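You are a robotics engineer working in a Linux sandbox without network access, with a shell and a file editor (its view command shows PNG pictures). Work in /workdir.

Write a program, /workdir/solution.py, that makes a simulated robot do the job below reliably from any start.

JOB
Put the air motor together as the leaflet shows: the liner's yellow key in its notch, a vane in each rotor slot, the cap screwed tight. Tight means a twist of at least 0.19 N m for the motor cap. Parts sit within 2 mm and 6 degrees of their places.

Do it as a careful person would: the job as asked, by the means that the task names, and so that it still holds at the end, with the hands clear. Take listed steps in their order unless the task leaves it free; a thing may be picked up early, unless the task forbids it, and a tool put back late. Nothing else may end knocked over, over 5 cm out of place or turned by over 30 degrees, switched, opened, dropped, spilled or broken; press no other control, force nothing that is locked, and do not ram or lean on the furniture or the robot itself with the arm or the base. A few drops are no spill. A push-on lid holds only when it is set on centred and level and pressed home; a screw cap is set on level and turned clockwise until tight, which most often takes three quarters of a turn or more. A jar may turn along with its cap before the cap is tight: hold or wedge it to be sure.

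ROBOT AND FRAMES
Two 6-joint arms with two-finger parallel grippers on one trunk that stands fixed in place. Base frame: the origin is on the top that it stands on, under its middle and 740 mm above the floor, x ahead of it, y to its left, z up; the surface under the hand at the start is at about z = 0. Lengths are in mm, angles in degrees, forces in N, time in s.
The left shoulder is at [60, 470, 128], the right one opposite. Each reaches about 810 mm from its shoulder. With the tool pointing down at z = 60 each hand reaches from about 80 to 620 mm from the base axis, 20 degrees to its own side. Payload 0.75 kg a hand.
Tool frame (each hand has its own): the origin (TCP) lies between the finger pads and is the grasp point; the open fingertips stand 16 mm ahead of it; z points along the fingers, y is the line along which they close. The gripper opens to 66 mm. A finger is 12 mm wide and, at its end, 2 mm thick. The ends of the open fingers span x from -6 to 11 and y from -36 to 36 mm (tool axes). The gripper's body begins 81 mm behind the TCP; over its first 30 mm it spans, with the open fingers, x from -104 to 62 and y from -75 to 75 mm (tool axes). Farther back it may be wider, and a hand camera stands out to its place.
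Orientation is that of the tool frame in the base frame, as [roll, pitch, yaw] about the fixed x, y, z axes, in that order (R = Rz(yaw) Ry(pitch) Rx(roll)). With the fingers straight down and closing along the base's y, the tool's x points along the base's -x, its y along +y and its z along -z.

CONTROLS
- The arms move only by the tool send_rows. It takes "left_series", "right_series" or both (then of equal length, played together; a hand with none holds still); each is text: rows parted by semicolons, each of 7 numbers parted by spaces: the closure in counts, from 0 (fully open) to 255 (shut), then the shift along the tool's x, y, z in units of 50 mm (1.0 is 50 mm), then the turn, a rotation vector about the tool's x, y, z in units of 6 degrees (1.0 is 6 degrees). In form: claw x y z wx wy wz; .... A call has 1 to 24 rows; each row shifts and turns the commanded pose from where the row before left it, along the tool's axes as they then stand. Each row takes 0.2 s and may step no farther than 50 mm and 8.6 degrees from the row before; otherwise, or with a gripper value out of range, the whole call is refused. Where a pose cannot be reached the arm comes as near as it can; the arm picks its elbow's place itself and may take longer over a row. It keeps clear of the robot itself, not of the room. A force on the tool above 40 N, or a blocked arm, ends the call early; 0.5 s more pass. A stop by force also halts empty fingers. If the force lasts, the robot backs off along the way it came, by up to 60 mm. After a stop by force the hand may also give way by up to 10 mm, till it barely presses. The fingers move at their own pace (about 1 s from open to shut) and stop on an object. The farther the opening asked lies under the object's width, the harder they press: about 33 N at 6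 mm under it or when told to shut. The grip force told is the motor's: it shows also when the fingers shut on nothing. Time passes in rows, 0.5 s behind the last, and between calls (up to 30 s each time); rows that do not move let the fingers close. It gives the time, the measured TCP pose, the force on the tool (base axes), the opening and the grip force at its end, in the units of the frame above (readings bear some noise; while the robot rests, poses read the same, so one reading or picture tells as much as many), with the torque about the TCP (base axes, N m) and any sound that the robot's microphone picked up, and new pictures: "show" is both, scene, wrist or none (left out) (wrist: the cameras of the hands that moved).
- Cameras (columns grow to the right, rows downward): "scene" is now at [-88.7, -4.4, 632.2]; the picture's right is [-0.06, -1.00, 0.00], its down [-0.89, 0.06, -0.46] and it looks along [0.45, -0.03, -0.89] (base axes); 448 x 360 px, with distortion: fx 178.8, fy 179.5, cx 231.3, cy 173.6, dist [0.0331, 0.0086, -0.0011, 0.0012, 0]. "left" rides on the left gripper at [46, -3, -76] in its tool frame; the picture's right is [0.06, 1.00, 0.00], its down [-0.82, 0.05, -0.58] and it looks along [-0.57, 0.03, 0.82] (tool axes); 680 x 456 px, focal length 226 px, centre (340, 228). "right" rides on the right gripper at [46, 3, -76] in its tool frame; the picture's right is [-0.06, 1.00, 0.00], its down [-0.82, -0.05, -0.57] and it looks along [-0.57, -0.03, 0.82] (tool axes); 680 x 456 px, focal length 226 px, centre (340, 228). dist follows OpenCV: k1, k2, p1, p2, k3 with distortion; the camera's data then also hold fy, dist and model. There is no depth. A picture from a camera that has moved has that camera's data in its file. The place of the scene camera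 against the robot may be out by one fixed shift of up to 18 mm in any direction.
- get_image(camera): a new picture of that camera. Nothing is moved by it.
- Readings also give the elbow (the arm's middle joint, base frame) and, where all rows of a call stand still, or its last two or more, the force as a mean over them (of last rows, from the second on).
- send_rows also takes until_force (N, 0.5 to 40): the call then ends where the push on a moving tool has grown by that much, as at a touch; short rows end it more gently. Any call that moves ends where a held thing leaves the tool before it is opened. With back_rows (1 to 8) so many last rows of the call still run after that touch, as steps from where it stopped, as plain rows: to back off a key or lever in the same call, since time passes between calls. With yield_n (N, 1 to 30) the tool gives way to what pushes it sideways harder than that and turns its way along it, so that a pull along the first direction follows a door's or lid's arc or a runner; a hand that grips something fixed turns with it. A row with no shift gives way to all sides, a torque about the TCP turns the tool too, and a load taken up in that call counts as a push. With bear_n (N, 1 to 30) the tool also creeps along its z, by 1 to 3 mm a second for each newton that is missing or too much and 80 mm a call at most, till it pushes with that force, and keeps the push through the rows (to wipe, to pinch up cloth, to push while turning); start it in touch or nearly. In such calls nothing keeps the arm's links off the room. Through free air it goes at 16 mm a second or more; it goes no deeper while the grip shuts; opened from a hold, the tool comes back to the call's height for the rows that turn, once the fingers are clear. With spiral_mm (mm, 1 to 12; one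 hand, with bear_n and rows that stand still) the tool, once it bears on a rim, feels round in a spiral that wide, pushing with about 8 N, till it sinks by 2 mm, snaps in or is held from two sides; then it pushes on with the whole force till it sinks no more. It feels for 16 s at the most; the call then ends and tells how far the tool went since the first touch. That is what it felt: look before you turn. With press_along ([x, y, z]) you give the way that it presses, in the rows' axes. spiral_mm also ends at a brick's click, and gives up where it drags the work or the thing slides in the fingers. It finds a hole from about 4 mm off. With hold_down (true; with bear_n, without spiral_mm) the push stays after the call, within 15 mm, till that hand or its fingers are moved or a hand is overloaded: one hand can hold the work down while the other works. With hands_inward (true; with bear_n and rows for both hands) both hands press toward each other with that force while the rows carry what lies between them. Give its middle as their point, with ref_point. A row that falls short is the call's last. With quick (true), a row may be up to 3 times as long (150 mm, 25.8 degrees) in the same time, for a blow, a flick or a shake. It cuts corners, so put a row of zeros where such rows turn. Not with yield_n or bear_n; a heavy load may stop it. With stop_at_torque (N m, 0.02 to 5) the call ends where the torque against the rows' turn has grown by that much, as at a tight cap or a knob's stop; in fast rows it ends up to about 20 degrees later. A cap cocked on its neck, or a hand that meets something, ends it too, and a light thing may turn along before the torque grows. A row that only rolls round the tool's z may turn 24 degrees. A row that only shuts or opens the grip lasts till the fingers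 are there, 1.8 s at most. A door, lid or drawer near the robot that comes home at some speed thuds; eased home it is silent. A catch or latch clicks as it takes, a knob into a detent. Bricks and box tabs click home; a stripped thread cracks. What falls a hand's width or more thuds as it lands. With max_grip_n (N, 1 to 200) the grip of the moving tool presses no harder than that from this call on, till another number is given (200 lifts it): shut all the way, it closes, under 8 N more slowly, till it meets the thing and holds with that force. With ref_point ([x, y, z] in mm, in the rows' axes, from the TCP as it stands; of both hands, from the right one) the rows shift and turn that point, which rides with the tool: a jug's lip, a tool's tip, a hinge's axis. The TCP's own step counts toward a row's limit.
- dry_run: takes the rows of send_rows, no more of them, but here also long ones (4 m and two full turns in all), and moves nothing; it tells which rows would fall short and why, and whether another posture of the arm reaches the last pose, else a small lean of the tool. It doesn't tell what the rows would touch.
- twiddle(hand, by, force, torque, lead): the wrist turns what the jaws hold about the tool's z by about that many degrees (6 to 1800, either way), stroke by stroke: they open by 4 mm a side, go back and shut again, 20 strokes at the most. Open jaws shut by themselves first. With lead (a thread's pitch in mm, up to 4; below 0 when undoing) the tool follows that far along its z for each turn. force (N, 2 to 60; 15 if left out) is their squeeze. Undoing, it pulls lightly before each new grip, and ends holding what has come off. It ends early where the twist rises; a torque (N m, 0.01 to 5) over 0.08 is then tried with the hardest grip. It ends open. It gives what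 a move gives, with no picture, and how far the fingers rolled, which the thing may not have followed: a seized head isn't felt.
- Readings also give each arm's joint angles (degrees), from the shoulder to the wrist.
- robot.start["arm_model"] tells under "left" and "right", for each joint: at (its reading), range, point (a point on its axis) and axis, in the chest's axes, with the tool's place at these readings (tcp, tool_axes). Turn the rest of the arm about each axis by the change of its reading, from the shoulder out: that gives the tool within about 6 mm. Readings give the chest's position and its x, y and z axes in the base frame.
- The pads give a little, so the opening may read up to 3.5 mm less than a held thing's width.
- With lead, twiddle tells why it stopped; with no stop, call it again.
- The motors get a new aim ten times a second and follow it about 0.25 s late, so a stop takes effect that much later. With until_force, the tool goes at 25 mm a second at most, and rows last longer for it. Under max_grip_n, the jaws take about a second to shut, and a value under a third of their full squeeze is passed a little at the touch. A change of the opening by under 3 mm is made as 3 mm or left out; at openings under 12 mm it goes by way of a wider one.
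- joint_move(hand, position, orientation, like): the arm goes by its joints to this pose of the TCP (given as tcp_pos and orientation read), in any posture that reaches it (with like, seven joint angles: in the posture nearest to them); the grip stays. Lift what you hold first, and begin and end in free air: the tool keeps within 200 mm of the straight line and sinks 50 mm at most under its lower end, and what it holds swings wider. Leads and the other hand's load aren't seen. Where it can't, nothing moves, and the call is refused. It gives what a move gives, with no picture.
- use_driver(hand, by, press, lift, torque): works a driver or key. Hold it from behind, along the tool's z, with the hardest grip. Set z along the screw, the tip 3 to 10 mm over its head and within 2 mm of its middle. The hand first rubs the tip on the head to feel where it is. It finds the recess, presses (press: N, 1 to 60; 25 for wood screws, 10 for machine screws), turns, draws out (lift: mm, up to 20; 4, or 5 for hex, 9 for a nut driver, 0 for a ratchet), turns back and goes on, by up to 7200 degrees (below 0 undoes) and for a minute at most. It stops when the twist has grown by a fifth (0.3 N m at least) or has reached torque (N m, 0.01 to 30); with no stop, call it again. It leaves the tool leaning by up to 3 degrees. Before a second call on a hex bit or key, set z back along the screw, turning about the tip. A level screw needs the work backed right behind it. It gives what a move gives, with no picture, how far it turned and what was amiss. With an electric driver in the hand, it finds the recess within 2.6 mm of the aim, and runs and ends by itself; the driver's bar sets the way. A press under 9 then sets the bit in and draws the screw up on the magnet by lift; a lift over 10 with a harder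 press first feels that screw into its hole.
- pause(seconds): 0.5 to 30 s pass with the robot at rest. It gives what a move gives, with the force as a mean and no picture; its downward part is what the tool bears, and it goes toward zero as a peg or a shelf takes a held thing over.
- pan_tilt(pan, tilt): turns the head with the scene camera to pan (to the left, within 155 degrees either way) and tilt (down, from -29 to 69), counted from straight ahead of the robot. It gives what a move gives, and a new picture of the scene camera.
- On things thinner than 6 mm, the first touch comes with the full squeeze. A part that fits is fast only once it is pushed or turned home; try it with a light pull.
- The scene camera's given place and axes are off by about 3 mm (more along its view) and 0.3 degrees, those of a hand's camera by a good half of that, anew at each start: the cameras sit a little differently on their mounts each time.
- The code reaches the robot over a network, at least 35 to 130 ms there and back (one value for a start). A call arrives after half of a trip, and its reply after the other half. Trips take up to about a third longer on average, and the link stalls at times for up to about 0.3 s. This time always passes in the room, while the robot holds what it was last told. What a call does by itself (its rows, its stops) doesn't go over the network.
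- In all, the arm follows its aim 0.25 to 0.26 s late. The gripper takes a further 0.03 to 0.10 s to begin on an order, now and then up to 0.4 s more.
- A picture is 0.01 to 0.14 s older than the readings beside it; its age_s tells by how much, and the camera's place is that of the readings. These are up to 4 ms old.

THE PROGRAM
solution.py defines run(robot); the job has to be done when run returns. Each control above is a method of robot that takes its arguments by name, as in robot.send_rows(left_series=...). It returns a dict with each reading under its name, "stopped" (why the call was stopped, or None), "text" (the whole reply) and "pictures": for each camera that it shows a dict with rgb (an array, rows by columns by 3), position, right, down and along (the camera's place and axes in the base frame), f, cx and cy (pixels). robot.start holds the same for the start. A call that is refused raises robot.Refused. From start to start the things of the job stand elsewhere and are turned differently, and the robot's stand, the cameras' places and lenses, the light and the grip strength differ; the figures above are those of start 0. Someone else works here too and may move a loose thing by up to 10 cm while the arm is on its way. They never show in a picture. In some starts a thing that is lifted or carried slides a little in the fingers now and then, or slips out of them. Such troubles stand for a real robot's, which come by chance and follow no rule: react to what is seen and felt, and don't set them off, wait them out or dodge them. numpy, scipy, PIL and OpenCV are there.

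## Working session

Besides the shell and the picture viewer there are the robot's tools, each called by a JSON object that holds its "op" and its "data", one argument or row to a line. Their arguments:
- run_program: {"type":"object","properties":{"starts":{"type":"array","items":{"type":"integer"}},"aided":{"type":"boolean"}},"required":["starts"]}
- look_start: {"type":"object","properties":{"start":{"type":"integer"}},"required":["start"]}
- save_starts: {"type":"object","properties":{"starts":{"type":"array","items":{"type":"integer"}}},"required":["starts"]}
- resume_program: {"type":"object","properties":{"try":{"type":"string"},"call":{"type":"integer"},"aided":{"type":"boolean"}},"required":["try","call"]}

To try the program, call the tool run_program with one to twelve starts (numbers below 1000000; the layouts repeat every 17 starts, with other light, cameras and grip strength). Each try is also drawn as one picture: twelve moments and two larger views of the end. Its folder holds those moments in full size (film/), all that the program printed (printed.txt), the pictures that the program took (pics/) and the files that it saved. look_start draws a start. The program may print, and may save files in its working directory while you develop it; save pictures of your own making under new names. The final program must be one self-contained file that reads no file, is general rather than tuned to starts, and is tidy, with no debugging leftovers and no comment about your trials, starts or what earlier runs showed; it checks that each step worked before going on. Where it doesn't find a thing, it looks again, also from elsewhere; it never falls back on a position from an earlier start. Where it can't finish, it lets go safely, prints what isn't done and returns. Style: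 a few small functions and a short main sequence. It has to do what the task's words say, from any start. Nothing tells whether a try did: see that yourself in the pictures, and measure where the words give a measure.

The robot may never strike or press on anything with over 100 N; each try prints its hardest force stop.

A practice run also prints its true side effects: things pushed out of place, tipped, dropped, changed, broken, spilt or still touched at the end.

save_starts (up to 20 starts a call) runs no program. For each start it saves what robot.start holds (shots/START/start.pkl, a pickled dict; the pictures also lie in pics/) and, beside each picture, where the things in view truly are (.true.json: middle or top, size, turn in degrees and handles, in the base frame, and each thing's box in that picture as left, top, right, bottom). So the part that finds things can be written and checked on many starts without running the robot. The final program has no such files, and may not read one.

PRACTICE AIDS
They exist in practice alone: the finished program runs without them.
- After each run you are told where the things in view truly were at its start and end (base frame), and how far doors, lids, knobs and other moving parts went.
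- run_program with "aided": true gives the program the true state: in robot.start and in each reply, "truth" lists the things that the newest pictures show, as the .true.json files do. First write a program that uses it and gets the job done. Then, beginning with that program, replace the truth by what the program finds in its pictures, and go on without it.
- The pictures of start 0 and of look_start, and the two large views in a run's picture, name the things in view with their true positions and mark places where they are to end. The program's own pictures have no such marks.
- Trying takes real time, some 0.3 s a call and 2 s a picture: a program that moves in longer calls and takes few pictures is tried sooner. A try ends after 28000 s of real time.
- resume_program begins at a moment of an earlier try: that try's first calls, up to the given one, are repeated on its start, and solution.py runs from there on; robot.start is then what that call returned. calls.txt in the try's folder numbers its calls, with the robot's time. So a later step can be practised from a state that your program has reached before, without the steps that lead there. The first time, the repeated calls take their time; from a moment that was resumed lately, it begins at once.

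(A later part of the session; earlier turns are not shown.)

```bash
cd /workdir; cat src/50_plan.py src/60_work.py; cat dev/tail.py dev/tr.sh dev/util.py dev/show.py
```

```text
# ------------------------------------------------------------------ planning

PAD = shift(3.5, 0, 15)  # where the fingertips touch, in the tool's frame
RUN_UP, NEAR = (1.2, 4.3, 4.6), (0.35, 1.2, 2.2)  # degrees that base, shoulder and elbow still have to go
Plan = namedtuple("Plan", "effort arm pose grip")


def hand_points(width):
    """Points on the fingers and points on the gripper's body."""
    back = np.array([0, 7, 15, 25, 40, 60])
    fingers = [np.column_stack([x, side * y, 16 - back]) for side in (1, -1)
               for x in (-1.5 - 0.36 * back, 3.5 + 0 * back, 8.5 + 0.2 * back)
               for y in (width / 2 + 0.1 * back, width / 2 + 2 + 0.445 * back)]
    face = np.stack(np.meshgrid(np.linspace(-104, 62, 8), np.linspace(-75, 75, 7), -81), -1).reshape(-1, 3)
    return np.vstack(fingers), np.vstack([face, face[::3] - [0, 0, 35]])


def collides(bench, points, margin, without):
    hit = points[..., 2] < bench.clutter(points) + margin - 3
    for thing in bench.things():
        if thing not in without:
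            hit |= inside(thing.shape, carry(inv(thing.pose), points), margin)
    return hit.any(-1)


def crowding(bench, arm, q, width, without):
    """A cost for each posture: zero with room to spare, infinite where the arm would hit something."""
    elbow, wrist, tool = arm.links(q + arm.bias[:6])
    fingers, body = (carry(tool, points) for points in hand_points(width))
    limb = np.concatenate([np.linspace(a[:, :3, 3], b[:, :3, 3], 5, axis=1) for a, b in
                           ((elbow, wrist), (wrist, tool @ shift(z=-130)))], 1)
    cost = np.zeros(len(q))
    for room, price in ((0, np.inf), (3, 3), (8, 1)):
        hit = collides(bench, body, 8 + 2 * room, without) | collides(bench, limb, 45 + 2 * room, without)
        cost[hit | collides(bench, fingers + [0, 0, room], 1.5 + room, without)] += price
    return cost


def effort(bench, arm, poses, width, without):
    """What it costs to bring the tool down to each of these poses."""
    flat = poses.reshape(-1, 4, 4)
    q, raised = arm.solve(flat), arm.solve(shift(z=60) @ flat)
    able = within_limits(q, 4 * DEG) & within_limits(raised) & (flat[:, 2, 2] < -0.5) & (np.abs(flat[:, 2, 1]) < 0.15)
    cost = np.full(len(flat), np.inf)
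    lean, stretch = np.arccos(-flat[able, 2, 2].clip(-1, 1)), np.maximum(62 * DEG - q[able, 2], 0)
    cost[able] = (lean / (25 * DEG)) ** 2 + (stretch / (15 * DEG)) ** 2 + (q[able, 5] / (200 * DEG)) ** 2
    cost[able] += crowding(bench, arm, q[able], width, without)
    return cost.reshape(poses.shape[:-2])


def detour(arm, poses):
    """A small cost for poses that lie far from where the arm is."""
    return 0.5 * np.fmin(norm(arm.solve(poses) - arm.aim, axis=-1), 1)


def opening(shape):
    return min(shape.width + 20, OPEN)


def grips(shape, pose):
    """Poses of the tool on a part, closing level where the part is now, and what speaks against each."""
    uphill = np.arctan2(pose[2, 1], pose[2, 0]) if tilt(pose) > 10 * DEG else 0
    yaws = np.array([0, np.pi]) if shape is VANE else uphill + np.arange(0, 360, 15) * DEG
    yaws, leans = (values.ravel() for values in np.meshgrid(yaws, np.arange(-50, 56, 5) * DEG))
    hold = shape.hold + 5 * np.abs(np.sin(leans)) * (shape is PLATE)
    key_hidden = (wrapped(yaws) / (50 * DEG)) ** 4 * (shape is LINER)
    return shift(z=hold) @ downward(yaws, leans) @ inv(PAD), np.minimum(key_hidden, 8)


def plan(bench, thing, seats):
    """The best hand and grip for taking a thing to one of the seats."""
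    best = Plan(np.inf, None, None, None)
    flipped = [thing.pose @ shift(z=53) @ turn(0, np.pi)] if thing.shape is ROTOR else []
    for arm in bench.arms:
        for pose in [thing.pose, *flipped]:
            options, cost = grips(thing.shape, pose)
            cost = cost + effort(bench, arm, pose @ options, opening(thing.shape), [thing]) + detour(arm, pose @ options)
            for k in np.argsort(cost)[:150]:
                if cost[k] < best.effort:
                    total = cost[k] + seat_effort(bench, arm, thing, seats @ options[k]).min()
                    if total < best.effort:
                        best = Plan(total, arm, pose, options[k])
    if best.arm is None:
        raise Trouble(f"no hand can take the {thing.shape.name} to the motor")
    return best


def seat_effort(bench, arm, thing, poses):
    return effort(bench, arm, poses, thing.shape.width + 10, [thing, *bench.fitted])


def travel(bench, arm, goal):
    """Up, across and down to a pose, with the other arm out of the way."""
    park(bench.arms[arm is bench.arms[0]])
    if norm(gap(goal, arm.tool(arm.aim)) * [1, 1, 0, 100, 100, 100]) > 30:
        rise(arm)
        way = np.linspace(arm.aim, arm.solve(hover(arm, goal)), 12)
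        if np.isinf(crowding(bench, arm, way, arm.width(), []).sum()):
            arm.swing(arm.solve(shift(280, 250 * arm.sign, 270) @ downward(-40 * DEG * arm.sign)))
        arm.swing(way[-1])
    arm.swing(arm.solve(goal))


def run_down(arm, gate, point):
    """By way of the run-up to a pose, with all big joints turning one way."""
    arm.swing(arm.solve(arm.backed(gate, RUN_UP)))
    arm.slide((arm.backed(gate, NEAR) - arm.tool(arm.aim))[:3, 3], 14)
    return arm.ease(gate, point)


# ------------------------------------------------------------------ close looks

def middle(thing):
    return carry(thing.pose, np.array([[0, 0, 26.5 * (thing.shape is ROTOR)]]))[0] * [1, 1, 0]


def move_along(things, pose):
    """Notes a new pose for the first thing. The others ride with it."""
    move = pose @ inv(things[0].pose)
    for thing in things:
        if thing.pose is not None:
            thing.pose = move @ thing.pose


def sight_block(bench, view, reach):
    block, others = bench.block, bench.things(bench.block)
    guess = best_match(BLOCK, block.pose @ turn(2, np.array([-3, 0, 3]) * DEG), grid(reach, 1.5), [view], 1.5, others)[1]
    seen = fit(BLOCK, guess, [view], doubt(3, 1.5, 0.1, 3), others)
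    trace('  block', round(seen.share, 2), gap(seen.pose, block.pose) * U)
    if seen.share > 0.6:
        move_along(bench.loose([block, *bench.vanes]), seen.pose)


def sight_motor(bench, view, *held):
    """Finds out where this hand sees the housing, and how the rotor stands in it."""
    housing, rotor = bench.housing, bench.rotor
    seen = fit(HOUSING, housing.pose, [view], doubt(0.7, 0.7, 0.02, 0.2), [*bench.things(housing), *held])
    trace('  housing', round(seen.share, 2), gap(seen.pose, housing.pose) * U)
    if seen.share > 0.5:
        move_along([housing, *bench.fitted], seen.pose)
    if rotor in bench.fitted and bench.plate not in bench.fitted:
        others = [*bench.things(rotor), *held]
        guess = best_match(ROTOR, rotor.pose @ turn(2, np.arange(-20, 21, 4) * DEG), grid(1, 1), [view], 1.2, others)[1]
        seen = fit(ROTOR, guess, [view], doubt(0.7, 0.3, 0.1, 5), others)
        trace('  rotor', round(seen.share, 2), gap(seen.pose, rotor.pose) * U)
        if seen.share > 0.45:
            move_along([rotor, *(vane for vane in bench.vanes if vane in bench.fitted)], seen.pose)


def sight(bench, arm, thing, anew):
    """Takes a close look at a part on the table. Anew, it may lie in any way."""
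    view, shape, others = arm.look(), thing.shape, bench.things(thing)
    if shape is VANE:
        sight_block(bench, view, 12 if anew else 3)
        guess = best_match(VANE, [thing.pose], grid(6 if anew else 2, 0.5), [view], 1.2, others)[1]
        seen = fit(VANE, guess, [view], doubt(1, 0.4, 0.5, 0.5), others)
    else:
        guesses, reach = (shift(*middle(thing)) @ shape.rests, 22) if anew else ([thing.pose], 4)
        guess = best_match(shape, guesses, grid(reach, 2), [view], 2.0, others)[1]
        seen = fit(shape, guess, [view], doubt(3, 1, 3 if tilt(guess) > 0.2 else 0.3, 8), others)
    trace('  sight', shape.name, round(seen.share, 2), gap(seen.pose, thing.pose) * U, 'tilt', round(tilt(seen.pose) / DEG), shown(arm, 'sight', [(shape, seen.pose)]))
    if seen.share < 0.45:
        thing.misses.append(middle(thing))
        thing.pose = None
        raise Trouble(f"the {shape.name} is not where it was")
    thing.pose = seen.pose


def sight_held(bench, thing):
    """Finds out how the part sits in the fingers, in which it may have slid or swivelled."""
    arm, shape, others = thing.arm, thing.shape, bench.things()
    view, tool = arm.look(), arm.tool()
    slips = tool @ PAD @ turn(1, np.arange(-24, 25, 4) * DEG) @ inv(PAD) @ thing.held
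    slipped = best_match(shape, slips, grid(8, 1)[:, [0, 2, 1]] @ tool[:3, :3].T, [view], 1.5, others)[1]
    spread = np.diag([1.5, 0.5, 1.5, 0.6 * DEG, 3 * DEG, (0.3 if shape is VANE else 2) * DEG]) @ np.kron(np.eye(2), tool[:3, :3].T)
    firm, loose = (fit(shape, guess, [view], spread, others) for guess in (tool @ thing.held, slipped))
    seen = loose if loose.share > firm.share + 0.08 else firm
    trace('  held', shape.name, round(firm.share, 2), round(loose.share, 2), gap(inv(tool) @ seen.pose, thing.held) * U, 'w', arm.width(), shown(arm, 'held', [(shape, seen.pose)]))
    if seen.share < 0.3:
        raise Trouble(f"the {shape.name} can't be made out in the fingers")
    thing.held, thing.pose = inv(tool) @ seen.pose, seen.pose
    return view


def height_over(bench, view, thing, seat):
    """How far above this seat the part shows; infinite if it does not show there."""
    heights = np.arange(-3, 20, 0.5)
    scores = search(thing.shape, [seat], grid(0.7, 0.7, heights), view, 1.0, bench.things(thing)).reshape(9, -1).max(0)
    trace('  height', thing.shape.name, heights[scores.argmax()], round(scores.max(), 2), scores[::3])
    return heights[scores.argmax()] if scores.max() > 0.2 else np.inf


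# ------------------------------------------------------------------ taking a part

def holds(arm, shape):
    return arm.claw == 255 and max(shape.width - 4.5, 0.9) < arm.width() < shape.width + 2


def approach(bench, thing):
    """Brings an open hand just above a part, looking and planning until both agree."""
    clear = shift(z=thing.shape.top - thing.shape.hold + 6)
    for looks in range(5):
        _, arm, thing.pose, grip = plan(bench, thing, seats(bench, thing))
        stand = arm.backed(clear @ thing.pose @ grip, RUN_UP)
        trace(' plan', thing.shape.name, round(_, 2), arm.side, 'lean', round(180 - tilt(stand) / DEG), 'q', arm.solve(thing.pose @ grip) / DEG)
        if looks and norm(gap(stand, arm.tool(arm.aim)) * [1, 1, 0.3, 40, 40, 40]) < 12:
            run_down(arm, clear @ thing.pose @ grip, PAD[:, 3])
            return arm, grip
        arm.grip(opening(thing.shape))
        travel(bench, arm, stand)
        sight(bench, arm, thing, anew=True)
    raise Trouble(f"the {thing.shape.name} won't show clearly")


def take(bench, thing):
    if thing.pose is None or not all_in_place(bench):
        survey(bench)
    if thing.pose is None:
        raise Trouble(f"the {thing.shape.name} was not found")
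    arm, grip = approach(bench, thing)
    sight(bench, arm, thing, anew=False)
    if norm(gap(thing.pose @ grip, arm.tool())[:2]) > 3 or arm.ease(thing.pose @ grip, PAD[:, 3])[2] < -2.5:
        raise Trouble(f"the fingers did not get round the {thing.shape.name}")
    arm.grip(0)
    trace('  grip', arm.width(), arm.reading[arm.side + '_grip_force'], gap(arm.tool(), thing.pose @ grip) * U)
    if not holds(arm, thing.shape):
        raise Trouble(f"the fingers missed the {thing.shape.name}")
    held = inv(arm.tool()) @ thing.pose
    off_middle = carry(held, np.array([[0, 0, thing.shape.hold]]))[0, 1]
    thing.arm, thing.held, thing.taken_from = arm, shift(y=-off_middle) @ held, thing.pose
    arm.lift(28)
    view = sight_held(bench, thing)
    if thing.shape is VANE:
        sight_block(bench, view, 9)


# ------------------------------------------------------------------ fitting a part

ENTRY = {"rotor": 9.8, "liner": 33.5, "vane": 33.4, "end plate": 9.2, "cap": 34}  # how far above its seat a part enters
RELEASE = {"rotor": 0, "liner": 0, "vane": 14, "end plate": 0, "cap": -1}  # and how far above it the fingers open


def seats(bench, thing):
    """The poses in which a part may end."""
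    housing = bench.housing.pose
    if thing.shape is ROTOR:  # slots aslant to the arm that brings the vanes, so that it can lean along each
        bearing = np.arctan2(*(housing[:2, 3] - bench.arms[0].shoulder[:2])[::-1])
        slants = turn(2, bearing + np.array([38, 45, 52]) * DEG)[:, None] @ QUARTERS
        return shift(*housing[:3, 3] + [0, 0, FLOOR - 9.8]) @ slants.reshape(-1, 4, 4)
    if thing.shape is LINER:
        return housing @ shift(z=FLOOR) @ spins(360)
    if thing.shape is VANE:
        return bench.rotor.pose @ QUARTERS[bench.vanes.index(thing)] @ shift(11.9, 0, 9.8) @ spins(180)
    if thing.shape is PLATE:
        return shift(*(bench.rotor.pose - housing)[:2, 3]) @ housing @ shift(z=LINER_TOP) @ spins(15)
    return housing @ shift(z=CAP_ON) @ spins(15)


def best_seat(bench, thing):
    options = seats(bench, thing)
    tools = options @ inv(thing.held)
    costs = seat_effort(bench, thing.arm, thing, tools) + detour(thing.arm, tools)
    if np.isinf(costs.min()):
        raise Trouble(f"the {thing.shape.name} can't be brought to its seat as it is held")
    return options[costs.argmin()]


def line_up(bench, thing):
    """Brings the held part to just above where it enters, and gives its seat."""
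    arm, above = thing.arm, shift(z=ENTRY[thing.shape.name] + 2)
    for _ in range(3):
        travel(bench, arm, arm.backed(above @ best_seat(bench, thing) @ inv(thing.held), RUN_UP))
        sight_motor(bench, sight_held(bench, thing), thing)
        seat = best_seat(bench, thing)
        run_down(arm, above @ seat @ inv(thing.held), thing.held[:, 3])
        sight_held(bench, thing)
        miss = gap(above @ seat, thing.pose)
        trace('  gate', miss * U, 'q', arm.joints() / DEG)
        if norm(miss[:2]) < 1.3 and norm(miss[3:]) < 2.5 * DEG:
            break
    return seat


def put(bench, thing):
    arm, shape = thing.arm, thing.shape
    seat = line_up(bench, thing)
    goal, lag = shift(z=RELEASE[shape.name]) @ seat @ inv(thing.held), arm.aim - arm.joints()
    for wiggles in range(3):
        if wiggles:
            trace('  WIGGLE')
            arm.wiggle(8 * DEG)
        left = arm.ease(goal, thing.held[:, 3])
        arm.play([arm.joints() + lag]) if left[2] > -3 else None
        if left[2] > -3:
            break
    else:
        raise Trouble(f"the {shape.name} does not go in")
    thing.arm, thing.pose = None, seat
    arm.grip(min(shape.width + 12, OPEN))
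    arm.lift(34)
    bench.fitted.append(thing)
    view = arm.look()
    sight_motor(bench, view)
    height_over(bench, view, thing, thing.pose)
    trace(' done', shown(arm, 'done', [(shape, thing.pose)]))
    park(arm)


def withdraw(bench):
    """After a trouble: up and clear, with a part that is still held, or else with open fingers."""
    for arm in bench.arms:
        for thing in bench.parts:
            if thing.arm is arm and not holds(arm, thing.shape):
                thing.arm = thing.pose = None
        if all(thing.arm is not arm for thing in bench.parts) and arm.claw == 255:
            arm.grip(min(arm.width() + 14, OPEN))
        if arm.tool()[2, 3] < 160:
            arm.lift(35)
        park(arm)


def install(bench, thing):
    for _ in range(6):
        try:
            if thing.arm is None:
                take(bench, thing)
            put(bench, thing)
            return
        except Trouble as trouble:
            print(f"Trying again: {trouble}.")
            trace('TROUBLE', trouble)
            withdraw(bench)
    raise Trouble(f"the {thing.shape.name} could not be fitted")


# ------------------------------------------------------------------ screwing the cap

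def stroke(bench, arm, grip):
    """From where to where the last joint can turn with the hand on the cap."""
    q = np.tile(arm.solve(grip), (29, 1))
    q[:, 5] = np.linspace(-140, 140, 29) * DEG
    free = np.isfinite(effort(bench, arm, arm.tool(q), OPEN, bench.fitted))
    span = max((list(run) for able, run in groupby(range(29), free.item) if able), key=len, default=[])
    return q[span, 5]


def turn_cap(arm, start, end):
    """Turns the cap, stroke by stroke, until it resists. Gives the twist that it then bears."""
    for _ in range(int(6 * 360 * DEG / (end - start))):
        idle = abs(arm.roll(start))
        arm.grip(0)
        if not holds(arm, CAP):
            raise Trouble("the fingers missed the cap")
        twists = [0]
        while arm.aim[5] < end:
            twists.append(arm.roll(arm.aim[5] + (20 if twists[-1] < 0.1 else 5) * DEG) - idle)
            if min(twists[-2:]) > 0.3 or min(twists[-12:]) > 0.22:
                trace('  tight', _, round(idle, 2), np.array(twists))
                return min(twists[-2:])
        trace('  stroke', _, round(idle, 2), np.array(twists), arm.tool()[:3, 3])
        arm.grip(OPEN)
    raise Trouble("the cap turns without getting tight")


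def screw_tight(bench):
    tip = np.array([0, 0, 15, 1])
    arm = min(bench.arms, key=lambda arm: norm(arm.shoulder[:2] - bench.housing.pose[:2, 3]))
    grips = bench.cap.pose @ shift(z=CAP.hold) @ downward(np.arange(0, 360, 15) * DEG) @ shift(z=-tip[2])
    span = stroke(bench, arm, grips[0])
    trace(' screw', arm.side, span[[0, -1]] / DEG, arm.solve(grips[0]) / DEG)
    if len(span) < 7:
        raise Trouble("there is no room to turn the cap")
    grip = grips[np.argmin(np.abs(arm.solve(grips)[:, 5] - span.mean()))]
    arm.grip(OPEN)
    travel(bench, arm, arm.backed(shift(z=21) @ grip, RUN_UP))
    run_down(arm, shift(z=21) @ grip, tip)
    if arm.ease(grip, tip)[2] < -3:
        raise Trouble("the fingers did not get round the cap")
    turn_cap(arm, span[0], span[-1])
    arm.grip(OPEN)
    arm.lift(40)
    view = arm.look()
    sight_motor(bench, view)
    height_over(bench, view, bench.cap, shift(z=CAP_HOME - CAP_ON) @ bench.cap.pose)
    trace(' done', shown(arm, 'screwed', [(CAP, bench.cap.pose)]))
    park(arm)


def run(robot):
    bench = Bench(robot)
    keep(bench)
    bench.housing.pose, bench.scene_offset = calibrate(robot, bench.arms)
    for part in bench.parts:
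        install(bench, part)
    screw_tight(bench)


# ---- development only
import pickle, time, traceback
np.set_printoptions(precision=2, suppress=True, linewidth=220)
U = np.array([1, 1, 1, 57.3, 57.3, 57.3]); LOG = []; STATE = {}
def trace(*a):
    with open('trace.txt', 'a') as f: print(STATE.get('n', 0), *a, file=f)
def keep(bench): STATE['bench'] = bench
def shown(arm, tag, items, look=False):
    if look: arm.aim = arm.joints(); r = arm.robot.get_image(camera=arm.side); t = r.get('truth', [])
    else:
        r = arm.reading; t = r.get('truth', []); B = STATE['bench']
        LOG.append([arm.side, tag, {k: v for k, v in r.items() if k != 'pictures'} | {'pictures': {arm.side: dict(r['pictures'][arm.side], rgb=cv2.imencode('.png', r['pictures'][arm.side]['rgb'])[1])}},
                    [(s.name, p) for s, p in items], [(t.shape.name, t.pose) for t in B.things()], STATE.get('n', 0)])
    key = {'rotor': 'slotted', 'vane': 'vane', 'end plate': 'plate'}.get(items[0][0].name, items[0][0].name) if items else 'cap'
    c = items[0][1][:3, 3] if items else None
    t = [x for x in t if key in x['name']]
    if items and key == 'vane': t = sorted([x for x in t if 'block' not in x['name']], key=lambda x: norm(np.array(x['centre'][:2]) - c[:2]))[:1] + [x for x in t if 'block' in x['name']]
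    return ' '.join(f"T{[int(v) for v in x['centre']]} y{x['yaw']:.0f} t{x['tilt']}" for x in t)
class Counted:
    def __init__(s, r): s.r = r; s.start = r.start; s.Refused = r.Refused
    def __getattr__(s, k):
        def call(**a):
            STATE['n'] = STATE.get('n', 0) + 1
            t = time.time()
            try: return getattr(s.r, k)(**a)
            finally: STATE['t'] = STATE.get('t', 0) + time.time() - t
        return call
_run = run
def run(robot):
    t = time.time()
    try: _run(Counted(robot))
    except Exception: trace(traceback.format_exc()); raise
    finally:
        B = STATE['bench']; trace('end', round(time.time() - t), 'robot', round(STATE['t']))
        pickle.dump((robot.start, LOG, B.housing.pose, [(A.bias, A.mount) for A in B.arms]), open('log.pkl', 'wb'))
#!/bin/bash
# usage: tr.sh run start [from] [to]
grep -v "   ease\|   slack\|   lift\|^[0-9]*        \[" /workdir/runs/$1_start$2/trace.txt | awk -v a=${3:-0} -v b=${4:-9999} '$1+0>=a && $1+0<=b' | sed 's/  */ /g; s/\[ /[/g' | cut -c1-${W:-170}
import sys,pickle,json,glob,time
sys.path.insert(0,'/workdir')
from tile import tile
def load(*files):
    g=sys._getframe(1).f_globals
    for f in files: exec(compile(open('/workdir/'+f).read(),f,'exec'),g)
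    g['np'].set_printoptions(precision=2,suppress=True,linewidth=220)
class Fake:
    def __init__(s,start): s.start=start
def draw(view,items,box=None,scale=3,rgb=None,label='',G=None):
    import numpy as np,cv2
    g=G or sys._getframe(1).f_globals
    pts=[]
    for shape,pose,others in items:
        rows=g['visible_edges'](shape,pose,view,others);P=g['carry'](pose,rows[:,:3]);sp,n=view.normals(P,rows[:,3:6]@pose[:3,:3].T)
        ok=view.free[view.pixels(sp)]>0
        if ok.any():
            o,st=view.seek(sp[ok],n[ok],rows[ok,6:],1.5);pts.append(np.c_[sp[ok],(st>.025)&(np.abs(o)<.9)])
    pts=np.vstack(pts) if pts else np.zeros((0,3))
    if rgb is None: rgb=view.rgb
    if box is None or len(box)==2:
        w,h=box or (200,150);c=(pts[:,:2].min(0)+pts[:,:2].max(0))/2 if len(pts) else np.array([340,150])
        box=(int(np.clip(c[0]-w/2,0,rgb.shape[1]-w)),int(np.clip(c[1]-h/2,0,rgb.shape[0]-h)),w,h)
    x,y,w,h=box
    im=cv2.resize((255*(rgb[y:y+h,x:x+w,::-1]/255.)**.8).astype(np.uint8),None,fx=scale,fy=scale,interpolation=cv2.INTER_CUBIC)
    for u,v,k in pts: cv2.circle(im,tuple(np.int32(((np.array([u-x,v-y])+.5)*scale-.5)*8)),8,(0,255,0) if k else (0,0,255),-1,16,3)
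    cv2.putText(im,label,(4,14),0,.5,(0,255,255),1);return im
from util import *
load('src/00_head.py','src/10_arm.py','src/20_see.py','src/30_shapes.py')
def views(run,s):
    start,log,H,cal=pickle.load(open(f'runs/{run}_start{s}/log.pkl','rb'))
    arms={}
    for k,side in enumerate(('left','right')):
        A=arms[side]=Arm(Fake(start),side);A.bias=cal[k][0];A.mount=cal[k][1]
    out=[]
    for e in log:
        if e[0]=='scene':
            p=e[1];v=View(p,camera_pose(p),np.median(p['rgb'][100:200,140:300],(0,1)));v.rgb=p['rgb'];v.name='scene';v.t=None;v.truth=[]
        else:
            A=arms[e[0]];A.reading=e[2];p=e[2]['pictures'][A.side];v=View(p,A.camera(),A.white);v.rgb=p['rgb'];v.name=e[1];v.t=e[3] if len(e)>3 else None;v.truth=e[2].get('truth',[])
            for sg in (1,-1): v.cover(carry(A.tool(),finger_outline(A.width(),sg)),3)
        v.start=s;out.append(v)
    return H,out
if __name__=='__main__':
    ims=[]
    for s in (0,4):
        H,V=views('015',s)
        for v in V:
            t=[t for t in v.truth if 'slotted' in t['name']]
            if t: print(s,v.name,t[0])
            if v.name in ('slotted rotor','brass end plate'): ims.append(v.rgb[:260,100:580,::-1].copy())
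    cv2.imwrite('view/a.png',tile(ims,4))
```

```bash
cd /workdir; ls runs shots; dev/tr.sh 022 0 | tail -70
```

```text
runs:
002_start1
003_start0
004_start0
005_start3
006_start3
007_start3
008_start3
009_start3
010_start3
011_start3
012_start3
013_start3
014_start0
014_start12
014_start16
014_start5
014_start6
014_start7
015_start0
015_start1
015_start16
015_start2
015_start4
015_start9
016_start0
016_start33
017_start50
018_start3
019_start3
020_start3
021_start3
022_start0
022_start12
022_start16
022_start7

shots:
0
1
10
11
12
13
14
15
16
2
3
4
5
6
7
8
9
50 [208. 28. 0.] 0.59 0.15
50 pick_out rotor 0.59 [208. 34. 0.] 30 0
50 vanes [0.02 0.01 0.63 0.52 0.53 0.62]
50 plan rotor 0.51 right lean 0 q [72.09 39.18 64.62 4.05 75.83 -16.11]
54 sight rotor 0.67 [-0.09 0.56 0.55 -0.05 0.04 2.83] tilt 0 T[211, 37, 27] y-149 t0
54 plan rotor 0.14 right lean 0 q [72.13 39.31 64.28 4.07 76.1 -18.91]
62 sight rotor 0.75 [-0.27 0.16 1.04 -0.07 0.22 -0.55] tilt 0 T[211, 37, 27] y-149 t0
68 grip 33.4 32.8 [0.08 -0.5 -3.97 -0.68 -0.01 0.48]
75 held rotor 0.82 0.81 [-0.23 -0.03 0. -0.17 0.12 0.04] w 33.4 T[210, 38, 48] y-148 t1
79 held rotor 0.76 0.76 [-0.01 -0.01 0.03 -0.04 0.07 -0.09] w 33.4 T[347, -64, 127] y170 t3
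79 housing 0.72 [0.07 -0.22 -0.13 0. 0. -0.07]
86 held rotor 0.75 0.42 [-0.07 -0.03 -0.03 0.07 -0.14 -0.11] w 33.4 T[345, -50, 91] y169 t0
86 gate [0.04 0.22 -0.21 0.5 -0.4 0.03] q [54.33 32.72 64.36 4.04 83.84 5.41]
99 housing 0.7 [0.64 -0.15 0.5 0. 0. -0.04]
99 rotor 0.69 [0.21 -0. -0.01 0. 0.02 0.2 ]
99 height rotor 0.5 0.63 [0.59 0.61 0.63 0.59 0.58 0.53 0.45 0.36 0.2 0.12 0.12 0.12 0.11 0.11 0.1 0.09]
99 done T[345, -50, 79] y169 t0
102 in place [0.88 0.69 0.92 0.67]
102 plan liner 1.02 right lean 10 q [40.76 33.81 76.83 14.48 66.33 -76.42]
106 sight liner 0.7 [-2.17 1.7 -1.11 0.01 0.04 14.33] tilt 0 T[414, -102, 17] y23 t0
106 plan liner 1.16 right lean 15 q [39.05 33. 79.27 20.13 63.98 -80.15]
114 sight liner 0.75 [-0.73 0.61 -0.96 -0.04 0.01 -0.07] tilt 0 T[414, -102, 17] y23 t0
120 grip 45.1 32.0 [-1.46 0.83 -1.29 -0.41 0.51 -0.09]
131 held liner 0.78 0.72 [-0.13 -0.19 -0.2 0.14 -0.4 -0.36] w 45.1 T[415, -101, 50] y24 t1
135 held liner 0.89 0.89 [-0.46 0.14 2.53 -0.3 -3.03 -0.13] w 44.9 T[345, -66, 167] y-90 t4
135 housing 0.79 [-1.12 -0.98 -0.21 -0. 0. -0. ]
135 rotor 0.72 [0.15 0.37 -0.01 0.02 0.02 0.21]
143 held liner 0.82 0.56 [-0.01 0.07 0.01 -0.28 -0.12 0.16] w 44.9 T[343, -51, 115] y-90 t1
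143 gate [-0.19 -0.33 0.3 0.03 -0.59 -0.09] q [57.64 25.78 71.18 -5.17 77.03 60.66]
164 housing 0.89 [0.51 0.69 0.34 -0. 0. 0.07]
164 rotor 0.76 [0.12 -0.25 0.04 0.01 -0.01 -0.51]
164 height liner 0.5 0.68 [0.58 0.65 0.67 0.66 0.62 0.62 0.59 0.53 0.47 0.38 0.35 0.31 0.25 0.22 0.2 0.16]
164 done T[343, -50, 79] y-90 t0
167 in place [0.88 0.7 0.92]
167 plan vane 3.22 left lean 25 q [-42.38 15.89 111.43 -4.91 73.42 -20.17]
171 block 0.96 [0.16 0.51 -0.32 0. -0. 0.25]
171 sight vane 0.95 [0.67 -1.05 -0.04 0.27 -0.19 -0.05] tilt 0 T[266, 253, 21] y-17 t0 T[261, 234, 8] y-107 t0
171 plan vane 2.87 left lean 25 q [-42.52 16.04 111.23 -4.73 73.41 -20.65]
178 block 0.9 [0.26 0.14 -0.18 0. -0. 0.02]
178 sight vane 0.93 [-0.41 -0.58 0.03 -0.1 0.03 -0.01] tilt 0 T[266, 253, 21] y-17 t0 T[261, 234, 8] y-107 t0
183 grip 1.9 32.9 [0.76 1.03 -0.86 0.2 -0.01 -0.07]
191 held vane 0.0 0.0 [-0. -0. 0. 0. 0. 0.] w 1.9 T[268, 253, 51] y-17 t0 T[262, 235, 8] y-107 t0
191 TROUBLE the vane can't be made out in the fingers
198 held vane 0.0 0.0 [0. 0. -0. -0. 0. 0.] w 1.9 T[344, -44, 161] y170 t1 T[262, 235, 8] y-107 t0
198 TROUBLE the vane can't be made out in the fingers
202 held vane 0.0 0.67 [9.97 0.12 9.01 0.4 8.24 0.05] w 1.9 T[344, -44, 162] y170 t1 T[262, 235, 8] y-107 t0
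202 housing 0.82 [-0.07 0.45 0.1 0. -0. 0.02]
202 rotor 0.76 [-0.74 0.25 0.02 0. 0.01 -2.17]
229 held vane 0.65 0.67 [1.24 -0. 0.35 0. 1.42 0. ] w 1.9 T[351, -52, 121] y168 t7 T[262, 235, 8] y-107 t0
229 gate [-5.71 1.8 -2.84 0.66 1.95 -0.05] q [-68.61 45.87 37.57 18.92 83.23 125.77]
231 held vane 0.0 0.0 [-0. -0. -0. -0. -0. -0.] w 1.9 T[331, -37, 167] y168 t11 T[262, 235, 8] y-107 t0
231 TROUBLE the vane can't be made out in the fingers
235 held vane 0.0 0.0 [-0.63 -0.05 -0.17 -0.02 0.76 -0. ] w 1.9 T[331, -38, 157] y169 t11 T[262, 235, 8] y-107 t0
235 TROUBLE the vane can't be made out in the fingers
239 held vane 0.0 0.0 [0.2 0.01 0.06 0. -0.08 -0. ] w 1.9 T[330, -37, 155] y169 t11 T[262, 235, 8] y-107 t0
239 TROUBLE the vane can't be made out in the fingers
243 held vane 0.0 0.0 [0.11 -0. 0.03 0. -0.21 0. ] w 1.9 T[329, -37, 155] y168 t11 T[262, 235, 8] y-107 t0
243 TROUBLE the vane can't be made out in the fingers
244 Traceback (most recent call last):
 File "solution.py", line 1222, in run
 try: _run(Counted(robot))
 ~~~~^^^^^^^^^^^^^^^^
 File "solution.py", line 1188, in run
 install(bench, part)
 ~~~~~~~^^^^^^^^^^^^^
 File "solution.py", line 1127, in install
 raise Trouble(f"the {thing.shape.name} could not be fitted")
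<run_path>.Trouble: the vane could not be fitted

244 end 258 robot 225
```

```bash
cd /workdir; dev/tr.sh 022 12; cat dev/q.py
```

```text
50 pick_out cap 0.95 [336. -261. 0.] 0 0
50 pick_out end plate 0.97 [113. -240. 0.] 0 0
50 pick_out vane block 0.89 [172. 292. 0.] 176 0
50 pick_out liner 0.79 [111. 37. 0.] -60 0
50 [616. -412. 0.] 0.07 0.59
50 [564. -528. 0.] -0.2 0.58
50 [636. -488. 0.] 0.16 0.59
50 [572. -456. 0.] 0.09 0.6
50 [616. -556. 0.] -0.21 0.6
50 [328. 324. 0.] 0.6 0.12
50 [672. -560. 0.] -0.13 0.47
50 [632. -528. 0.] -0.19 0.58
50 pick_out rotor 0.6 [325. 321. 0.] 20 0
50 vanes [0.03 0.08 0.7 0.71 0.72 0.6 ]
50 plan rotor 0.5 left lean 0 q [-28.39 1.07 125.22 -5.21 49.63 0.96]
54 sight rotor 0.73 [-0.03 0.69 -0.23 -0.12 0.1 -2.2 ] tilt 0 T[336, 315, 27] y17 t0
54 plan rotor 0.14 left lean 0 q [-28.18 1.07 125.28 -5.4 49.61 3.48]
61 sight rotor 0.77 [0.12 -0.23 -0.58 -0.11 0.17 0.24] tilt 0 T[336, 315, 27] y17 t0
66 grip 33.2 32.7 [0.56 0.59 0.22 0.12 0.03 -0.08]
75 held rotor 0.76 0.37 [0.37 -0.44 0.1 0.74 0.46 0.3 ] w 33.2 T[338, 315, 57] y17 t1
79 held rotor 0.79 0.43 [0. -0.19 0.03 0.34 -0.1 -0.03] w 33.2 T[231, 7, 144] y-17 t1
79 housing 0.84 [0.14 -0.1 0.42 0. 0. -0.01]
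86 held rotor 0.79 0.48 [0.13 -0.11 -0.11 0.12 0.09 0.13] w 33.2 T[244, -1, 91] y-17 t1
86 gate [1.44 0.11 0.33 -0.99 -0.74 0.38] q [-68.56 31.41 65.77 -4.2 79.71 -2.41]
88 held rotor 0.76 0.49 [0.15 -0.06 0. 0.07 0.22 0.2 ] w 33.2 T[231, 8, 124] y-17 t3
88 housing 0.82 [0.13 0.17 0.55 0. 0. 0.02]
96 held rotor 0.77 0.44 [-0.13 0.09 -0. -0.1 -0.18 -0.17] w 33.2 T[245, 0, 91] y-17 t1
96 gate [0.08 -0.31 0.62 -0.67 -0.23 0.09] q [-68.55 30.9 66.58 -3.85 78.9 -2.8 ]
108 housing 0.86 [0.05 0.29 -0.27 0. 0. -0.03]
108 rotor 0.79 [0.18 0.2 -0.17 -0.01 0.01 0.06]
108 height rotor -3.0 0.63 [0.63 0.62 0.62 0.57 0.55 0.47 0.38 0.26 0.19 0.14 0.12 0.11 0.09 0.08 0.08 0.09]
108 done T[245, 0, 79] y-17 t0
111 in place [0.86 0.96 0.92 0.71]
111 plan liner 3.75 right lean 0 q [83.15 36.15 73.03 -0.84 71.22 83.59]
115 sight liner 0.66 [-0.53 -0.21 -0.48 -0.03 0. -40.06] tilt 0 T[116, 36, 17] y-154 t0
115 plan liner 4.82 left lean 30 q [-70.73 15.67 113.27 -45.69 37.72 92.63]
121 sight liner 0.82 [-0.04 -0.27 0.72 -0.15 0.04 36.67] tilt 0 T[116, 36, 17] y-154 t0
121 plan liner 3.76 right lean 0 q [83.23 36.14 73. -0.88 71.45 87.07]
127 sight liner 0.86 [-0.04 0.13 -0.7 0.23 0.07 -1.62] tilt 0 T[116, 36, 17] y-154 t0
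127 plan liner 6.41 right lean 0 q [83.19 36.01 73.39 -0.78 70.97 88.62]
136 sight liner 0.82 [-0.42 0.23 -0.19 -0.05 0.06 1.34] tilt 0 T[116, 36, 17] y-154 t0
142 grip 45.2 32.9 [0.08 -1.03 -1.33 -0.68 -0.08 -1.46]
152 held liner 0.86 0.85 [0.18 -0.09 -0.22 -0.07 0.91 0.26] w 45.2 T[115, 36, 47] y-155 t0
156 held liner 0.73 0.74 [-0.06 0.15 0.09 -0.02 0.09 -0.21] w 45.2 T[249, -14, 154] y-90 t2
156 housing 0.73 [-0.03 -0.46 -0.14 0. -0. -0.02]
156 rotor 0.69 [-0.1 -0.55 -0. -0.01 -0.01 0.35]
163 held liner 0.8 0.76 [-0.41 0.05 0.16 0.27 -0.97 -0.17] w 45.2 T[244, -1, 116] y-90 t0
163 gate [-0.5 -0.1 -0.65 0.01 0.38 -0.47] q [68.76 31.96 61.31 -1.69 86.92 9.85]
184 housing 0.78 [-0.35 -0.18 -0.31 0. -0. 0.04]
184 rotor 0.67 [0.06 0.52 0.11 0.01 -0. -0.11]
184 height liner 0.0 0.53 [0.4 0.51 0.53 0.52 0.52 0.52 0.47 0.43 0.41 0.4 0.33 0.32 0.3 0.31 0.27 0.24]
184 done T[244, 0, 79] y-90 t0
187 in place [0.87 0.96 0.92]
187 plan vane 0.62 left lean 0 q [-63.22 -7.64 136.25 -5.23 47.24 -53.88]
191 block 0.97 [-0.03 1.28 -0.53 -0. 0.01 0.15]
191 sight vane 0.91 [0.2 -0.24 -0.06 0.17 -0.05 0.21] tilt 0 T[177, 239, 21] y-5 t0 T[182, 291, 8] y-95 t0
191 plan vane 0.26 left lean 0 q [-63.15 -7.6 136.35 -5.1 47.23 -54.26]
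198 block 0.97 [0.4 -0.03 0.08 -0. 0. -0.14]
198 sight vane 0.94 [-0.15 0.17 -0.01 0.19 -0.02 -0.04] tilt 0 T[177, 239, 21] y-5 t0 T[182, 291, 8] y-95 t0
203 grip 1.6 33.6 [0.49 0.27 -0.08 -0.04 0.37 0.3 ]
208 held vane 0.92 0.95 [-0.12 -0.02 0.07 -0.02 0.01 -0.01] w 1.6 T[177, 240, 48] y-4 t1 T[182, 291, 8] y-95 t0
208 block 0.97 [0.11 1.13 0.41 0. 0.01 0.07]
212 held vane 0.93 0.95 [0.04 0.19 -0.22 0.13 -0.45 0.02] w 1.6 T[242, 7, 171] y-16 t1 T[182, 291, 8] y-95 t0
212 housing 0.79 [-0.23 0.24 0.11 0. 0. 0.02]
212 rotor 0.7 [0.21 0.11 0.02 -0. -0. -0.43]
220 held vane 0.78 0.92 [-3.57 0.15 7.56 -0.46 -8.76 0.03] w 1.6 T[256, -3, 114] y-17 t2 T[182, 291, 8] y-95 t0
220 gate [-2.83 0.07 8.18 1.11 8.2 0.36] q [-66.47 32.68 58.71 -5.72 86.11 -45.22]
222 held vane 0.95 0.9 [0.86 0.07 0.2 -0.3 1.64 -0.01] w 1.6 T[238, 7, 180] y-16 t10 T[182, 291, 8] y-95 t0
222 housing 0.82 [0.28 -0.05 0.35 0. 0. 0. ]
222 rotor 0.76 [-0.34 -0.13 0.01 -0. -0.02 -0.02]
230 held vane 0.95 0.95 [0.19 0.05 -0.12 0. 0.02 0.02] w 1.6 T[257, -4, 119] y-16 t8 T[182, 291, 8] y-95 t0
230 gate [0.33 -0.94 3.51 -0.94 -0.54 0.09] q [-63.82 37.09 50.59 -11.68 94.06 -43.37]
243 housing 0.76 [0.27 0.14 0.12 -0. 0. 0. ]
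243 rotor 0.72 [-0.02 0.36 0.07 -0.01 0. 0.98]
243 height vane 11.5 0.72 [0.61 0.6 0.62 0.63 0.65 0.65 0.67 0.68 0.7 0.7 0.72 0.71 0.68 0.68 0.67 0.66]
243 done T[260, -4, 79] y-17 t0 T[182, 291, 8] y-95 t0
246 in place [0.87 0.96 0.92]
246 plan vane 0.6 left lean 0 q [-57.74 -13.49 142.27 -5.27 47.07 -48.46]
250 block 0.97 [-0.25 -0.27 -0.19 -0.01 0.01 0.02]
250 sight vane 0.97 [-1.01 -0.63 -0.04 0.31 0. 0.23] tilt 0 T[181, 275, 21] y-5 t0 T[182, 291, 8] y-95 t0
250 plan vane 0.24 left lean 0 q [-58.3 -13.22 142.08 -5.07 47.27 -49.39]
257 block 0.95 [-0.07 -0.11 -0.1 -0. 0. 0.01]
257 sight vane 0.96 [-0.12 0.06 -0.02 0.08 -0.02 0.07] tilt 0 T[181, 275, 21] y-5 t0 T[182, 291, 8] y-95 t0
262 grip 1.6 33.1 [-0.45 0.08 0.07 -0.22 0.31 0.04]
268 held vane 0.92 0.95 [0.02 0.03 0.12 -0.11 0.31 -0.01] w 1.6 T[183, 272, 50] y-5 t1 T[183, 290, 8] y-95 t0
268 block 0.97 [0.65 -0.72 0.19 0. 0.01 0.14]
272 held vane 0.89 0.94 [-0.07 -0.08 -0.12 0.1 -0.32 0.01] w 1.6 T[234, 23, 170] y-105 t1 T[183, 290, 8] y-95 t0
272 housing 0.81 [0.22 -0.13 -0.18 -0. 0. -0.04]
272 rotor 0.73 [-0.03 0.29 0.02 -0. -0. 0.35]
280 held vane 0.92 0.95 [0.14 0.14 -0.09 0.13 -0.48 0.01] w 1.6 T[248, 12, 116] y-106 t1 T[183, 290, 8] y-95 t0
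280 gate [0.21 0.18 -0.32 -0.12 -0.46 0.22] q [-67.42 28.06 66.18 -5.2 82.62 42.79]
296 housing 0.85 [-0.11 0.01 -0.58 -0.01 -0. -0.01]
296 rotor 0.66 [0.03 -0.06 0.05 -0. -0.01 0.23]
296 height vane -2.5 0.68 [0.67 0.66 0.65 0.64 0.65 0.62 0.59 0.56 0.53 0.52 0.51 0.5 0.5 0.49 0.46 0.42]
296 done T[248, 13, 79] y-107 t0 T[183, 290, 8] y-95 t0
299 in place [0.87 0.96 0.93]
299 plan vane 0.61 left lean 0 q [-51.79 -18.97 147.22 -5.29 47.62 -42.66]
303 block 0.91 [-0.5 -0.33 -0.06 -0.01 0.01 -0.01]
303 sight vane 0.97 [0.25 -0.7 -0.05 0.12 -0.06 0.22] tilt 0 T[185, 310, 21] y-5 t0 T[183, 290, 8] y-95 t0
303 plan vane 0.24 left lean 0 q [-52.16 -18.76 147.07 -5.15 47.62 -43.34]
310 block 0.88 [-0.12 -0.06 0.02 -0. 0.01 0.06]
310 sight vane 0.96 [-0.2 0.24 -0.01 0.24 -0.03 -0.05] tilt 0 T[185, 310, 21] y-5 t0 T[183, 290, 8] y-95 t0
315 grip 1.6 32.9 [0.12 0.76 -0.52 -0.26 0.27 -0.03]
322 held vane 0.92 0.95 [-0.12 -0.08 0.08 -0.03 0.05 -0.01] w 1.6 T[186, 309, 52] y-5 t1 T[184, 289, 8] y-96 t0
322 block 0.89 [2.22 -1.14 0.41 -0. 0.01 -0.39]
326 held vane 0.92 0.86 [-0.02 0.09 -0.05 -0.01 0.04 -0. ] w 1.6 T[221, 15, 169] y-15 t1 T[184, 289, 8] y-96 t0
326 housing 0.85 [-0.65 -0.11 0.28 0. -0. 0.02]
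326 rotor 0.73 [-0.1 -0.37 0. 0.01 -0. -0.27]
334 held vane 0.92 0.95 [0.02 0.06 -0.19 0.14 -0.45 0.02] w 1.6 T[233, 4, 115] y-16 t1 T[184, 289, 8] y-96 t0
334 gate [-0.04 -0.66 0.02 -0.3 0.15 0.31] q [-68.73 27.98 66.55 -5.54 81.79 -48.31]
347 housing 0.83 [0.34 0.27 0.06 -0. 0. 0.08]
347 rotor 0.64 [0.15 -0.12 0.02 0. 0. -0.38]
347 height vane -2.0 0.53 [0.53 0.53 0.53 0.52 0.52 0.51 0.5 0.49 0.49 0.51 0.52 0.52 0.52 0.52 0.51 0.48]
347 done T[233, 4, 79] y-16 t0 T[184, 289, 8] y-96 t0
350 in place [0.87 0.96 0.92]
350 plan vane 0.62 left lean 0 q [-66.33 -1.93 129.56 -5.31 48.23 -56.86]
354 block 0.97 [0.13 -0.52 -1.03 -0.01 0.01 -0.07]
354 sight vane 0.96 [-1.07 0.32 -0.04 0.29 -0. 0.23] tilt 0 T[176, 201, 21] y-6 t0 T[184, 289, 8] y-96 t0
354 plan vane 0.25 left lean 0 q [-66.62 -1.65 129.47 -5.18 48.29 -57.39]
361 block 0.95 [0.07 0.34 0.14 -0. -0. -0.05]
361 sight vane 0.96 [-0.13 -0.02 -0.05 0.09 -0.05 0.18] tilt 0 T[176, 201, 21] y-6 t0 T[184, 289, 8] y-96 t0
366 grip 1.6 33.1 [0.98 0.93 -0.64 0.04 0.27 -0.24]
372 held vane 0.93 0.95 [-0.09 0.09 0.04 -0.11 0.38 -0.01] w 1.6 T[177, 201, 50] y-5 t1 T[185, 289, 8] y-96 t0
372 block 0.97 [0.48 0.77 0.55 0. 0. 0.19]
376 held vane 0.92 0.95 [-0.26 0.01 -0.17 0.06 -0.17 0.01] w 1.6 T[227, 1, 171] y-106 t1 T[185, 289, 8] y-96 t0
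376 housing 0.82 [0.42 -0.17 0.23 -0. 0. -0.04]
376 rotor 0.66 [-0.18 0.38 -0. -0.02 0. -0.02]
384 held vane 0.68 0.45 [0.59 -0.08 0.13 0.01 -0.05 0.01] w 1.6 T[242, -10, 115] y-106 t1 T[185, 289, 8] y-96 t0
384 gate [-0.47 -1.26 1.03 -0.49 -0.38 0.25] q [-68.97 32.41 59.23 -5.34 84.94 41.94]
386 held vane 0.93 0.95 [-0.46 0.12 -0.28 0.04 -0.06 0.01] w 1.6 T[227, -1, 151] y-106 t3 T[185, 289, 8] y-96 t0
386 housing 0.86 [0.36 -0.12 0.32 -0. -0. -0.01]
386 rotor 0.67 [-0.01 -0.23 -0.02 -0.02 0.01 0.43]
394 held vane 0.86 0.93 [0.12 0.03 -0.05 0.08 -0.3 0.01] w 1.6 T[241, -11, 115] y-106 t1 T[185, 289, 8] y-96 t0
394 gate [0.36 0.06 0.87 -0.23 -0.41 0.37] q [-69.14 32.64 58.8 -5.16 85.1 41.43]
412 housing 0.88 [-0.14 0.16 -0.44 -0. 0. -0.04]
412 rotor 0.66 [0.16 -0.15 -0.03 -0.02 0. -0.14]
412 height vane -1.5 0.77 [0.75 0.77 0.75 0.75 0.72 0.69 0.67 0.62 0.55 0.46 0.39 0.34 0.31 0.28 0.26 0.24]
412 done T[242, -12, 79] y-106 t0 T[185, 289, 8] y-96 t0
415 in place [0.87 0.96 0.93]
415 plan end plate 0.5 right lean 0 q [76.25 -5.99 141.73 -0.84 44.66 1.69]
419 sight end plate 0.93 [0.53 0.14 0.48 0.02 -0. -0. ] tilt 0 T[115, -242, 5] y148 t0
419 plan end plate 0.13 right lean 0 q [76.13 -6.04 141.66 -0.84 44.76 1.58]
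426 sight end plate 0.93 [0.12 0. 0.3 -0.07 0.02 -0. ] tilt 0 T[115, -242, 5] y148 t0
430 grip 45.2 32.6 [-0.33 -0.6 0.31 0.01 -0.11 -0.14]
437 held end plate 0.92 0.92 [0.37 -0.05 -0.15 -0.09 1.08 0.02] w 45.2 T[116, -241, 35] y148 t1
441 held end plate 0.89 0.85 [0.06 0. -0.01 -0.1 0.11 0.02] w 45.2 T[250, -15, 169] y148 t0
441 housing 0.74 [-0.45 -0.16 -0.13 0. -0. 0.05]
441 rotor 0.38 [-0.19 0.98 0. -0. 0.02 16.01]
449 held end plate 0.9 0.73 [0.06 -0.01 -0.03 -0.01 0.1 0. ] w 45.2 T[245, 0, 112] y149 t1
449 gate [0.19 0.42 0.37 0.78 -0.3 0.02] q [68.65 31.68 63.32 -1. 84.89 -6.36]
460 housing 0.82 [-0.38 -0.14 -0.41 0.01 -0. 0.01]
460 height end plate -1.5 0.96 [0.96 0.96 0.96 0.96 0.95 0.93 0.85 0.69 0.57 0.48 0.42 0.38 0.35 0.31 0.27 0.18]
460 done T[245, 0, 101] y148 t0
463 in place [0.87 0.93]
463 plan cap 0.51 right lean 0 q [36.18 8.37 116.87 -0.84 55.16 21.62]
467 sight cap 0.83 [0.18 0.42 -0.86 0.04 -0.09 0.01] tilt 0 T[337, -267, 22] y-109 t0
467 plan cap 0.15 right lean 0 q [36.23 8.47 116.94 -0.87 54.9 21.68]
475 sight cap 0.86 [-0.07 -0.23 0.43 -0.01 -0.01 -0.02] tilt 0 T[337, -267, 22] y-109 t0
481 grip 58.0 32.9 [0.07 0.5 0.39 -0.18 0.24 -0.13]
489 held cap 0.89 0.89 [-0.02 -0.11 -0.01 0.04 0.03 0. ] w 58.0 T[337, -265, 52] y-109 t0
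493 held cap 0.78 0.78 [0.25 -0. -0.15 0.11 0.3 -0. ] w 58.0 T[249, -21, 185] y-49 t1
493 housing 0.4 [0.25 0.32 0.03 0. 0. -0.03]
501 held cap 0.68 0.64 [0.33 0.02 -0.2 0.02 0.33 -0. ] w 58.0 T[245, -1, 130] y-48 t1
501 gate [0.35 1.1 0.23 1.47 -0.3 -0.01] q [68.66 32.99 56.26 -0.97 92.25 -6.37]
520 housing 0.89 [0.23 0.67 0.33 0. 0. 0.08]
520 height cap -1.0 0.84 [0.8 0.83 0.81 0.82 0.74 0.56 0.44 0.41 0.38 0.36 0.35 0.34 0.34 0.34 0.32 0.32]
520 done T[245, 0, 93] y-48 t0
522 screw left [-140. 140.] [-68.04 29.42 68.17 -5.21 78.33 -124.36]
553 stroke 0 0.0 [0. 0.06 0.04 0.06 0.05 0.07 0.09 -0.01 0.05 -0.02 -0. 0.01 0.03 0.02 0.05] [238.97 5.06 112.65]
570 stroke 1 0.03 [0. 0.03 0.03 -0.02 0.05 0.04 0.01 0.07 0.05 0.04 -0.02 0.01 0. -0. 0.03] [239.56 4.87 111.48]
587 stroke 2 0.0 [0. 0.07 0.07 -0. 0.04 0.09 0.07 0.04 0.04 0.03 -0.03 0.03 0.01 0.02 0.07] [238.59 5.19 110.05]
605 tight 3 0.05 [0. -0.03 -0.02 0.01 0.02 0.01 -0.01 0.03 -0. 0.04 -0.05 0.03 0.34 0.29 0.67 0.49]
614 housing 0.64 [-0.04 -0.25 -0.27 0. 0. -0.02]
614 height cap 0.0 0.76 [0.72 0.74 0.76 0.73 0.67 0.53 0.42 0.38 0.36 0.33 0.34 0.32 0.33 0.34 0.34 0.33]
614 done T[245, 0, 89] y-48 t0
616 end 562 robot 508
from show import *
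def trace(*a): print('  ',*a)
load('src/45_survey.py')
ims=[]
def truth(s):
    d=json.load(open(glob.glob(f'/workdir/shots/{s}/pics/*scene*.true.json')[0]));return {t['name']:t for t in d['things']}
class Arm0: 
    def __init__(s,*a): pass
RealArm=Arm
for run,s in [('014',k) for k in (0,5,6,7,12,16)]+[('015',k) for k in (1,2,4,9)]:
    Arm=RealArm;H,V=views(run,s);T=truth(s);t0=time.time();Arm=Arm0
    V=[v for v in V if v.name in('scene','survey')]
    B=Bench(None);B.housing.pose=H;print(s,[T[n]['centre'][:2] for n in('motor cap','brass end plate','vane block','cylinder liner','slotted rotor')],T['cylinder liner']['yaw']+90)
    read_table(B,V[0],V[1:]);print('   t',round(time.time()-t0))
    ims.append(cv2.cvtColor(np.uint8(np.minimum(B.heights*.7+50*(B.heights>0)+255*footprints(B.things(),0),255))[::-1,::-1].copy(),cv2.COLOR_GRAY2BGR))
cv2.imwrite('view/a.png',tile(ims,5))
```

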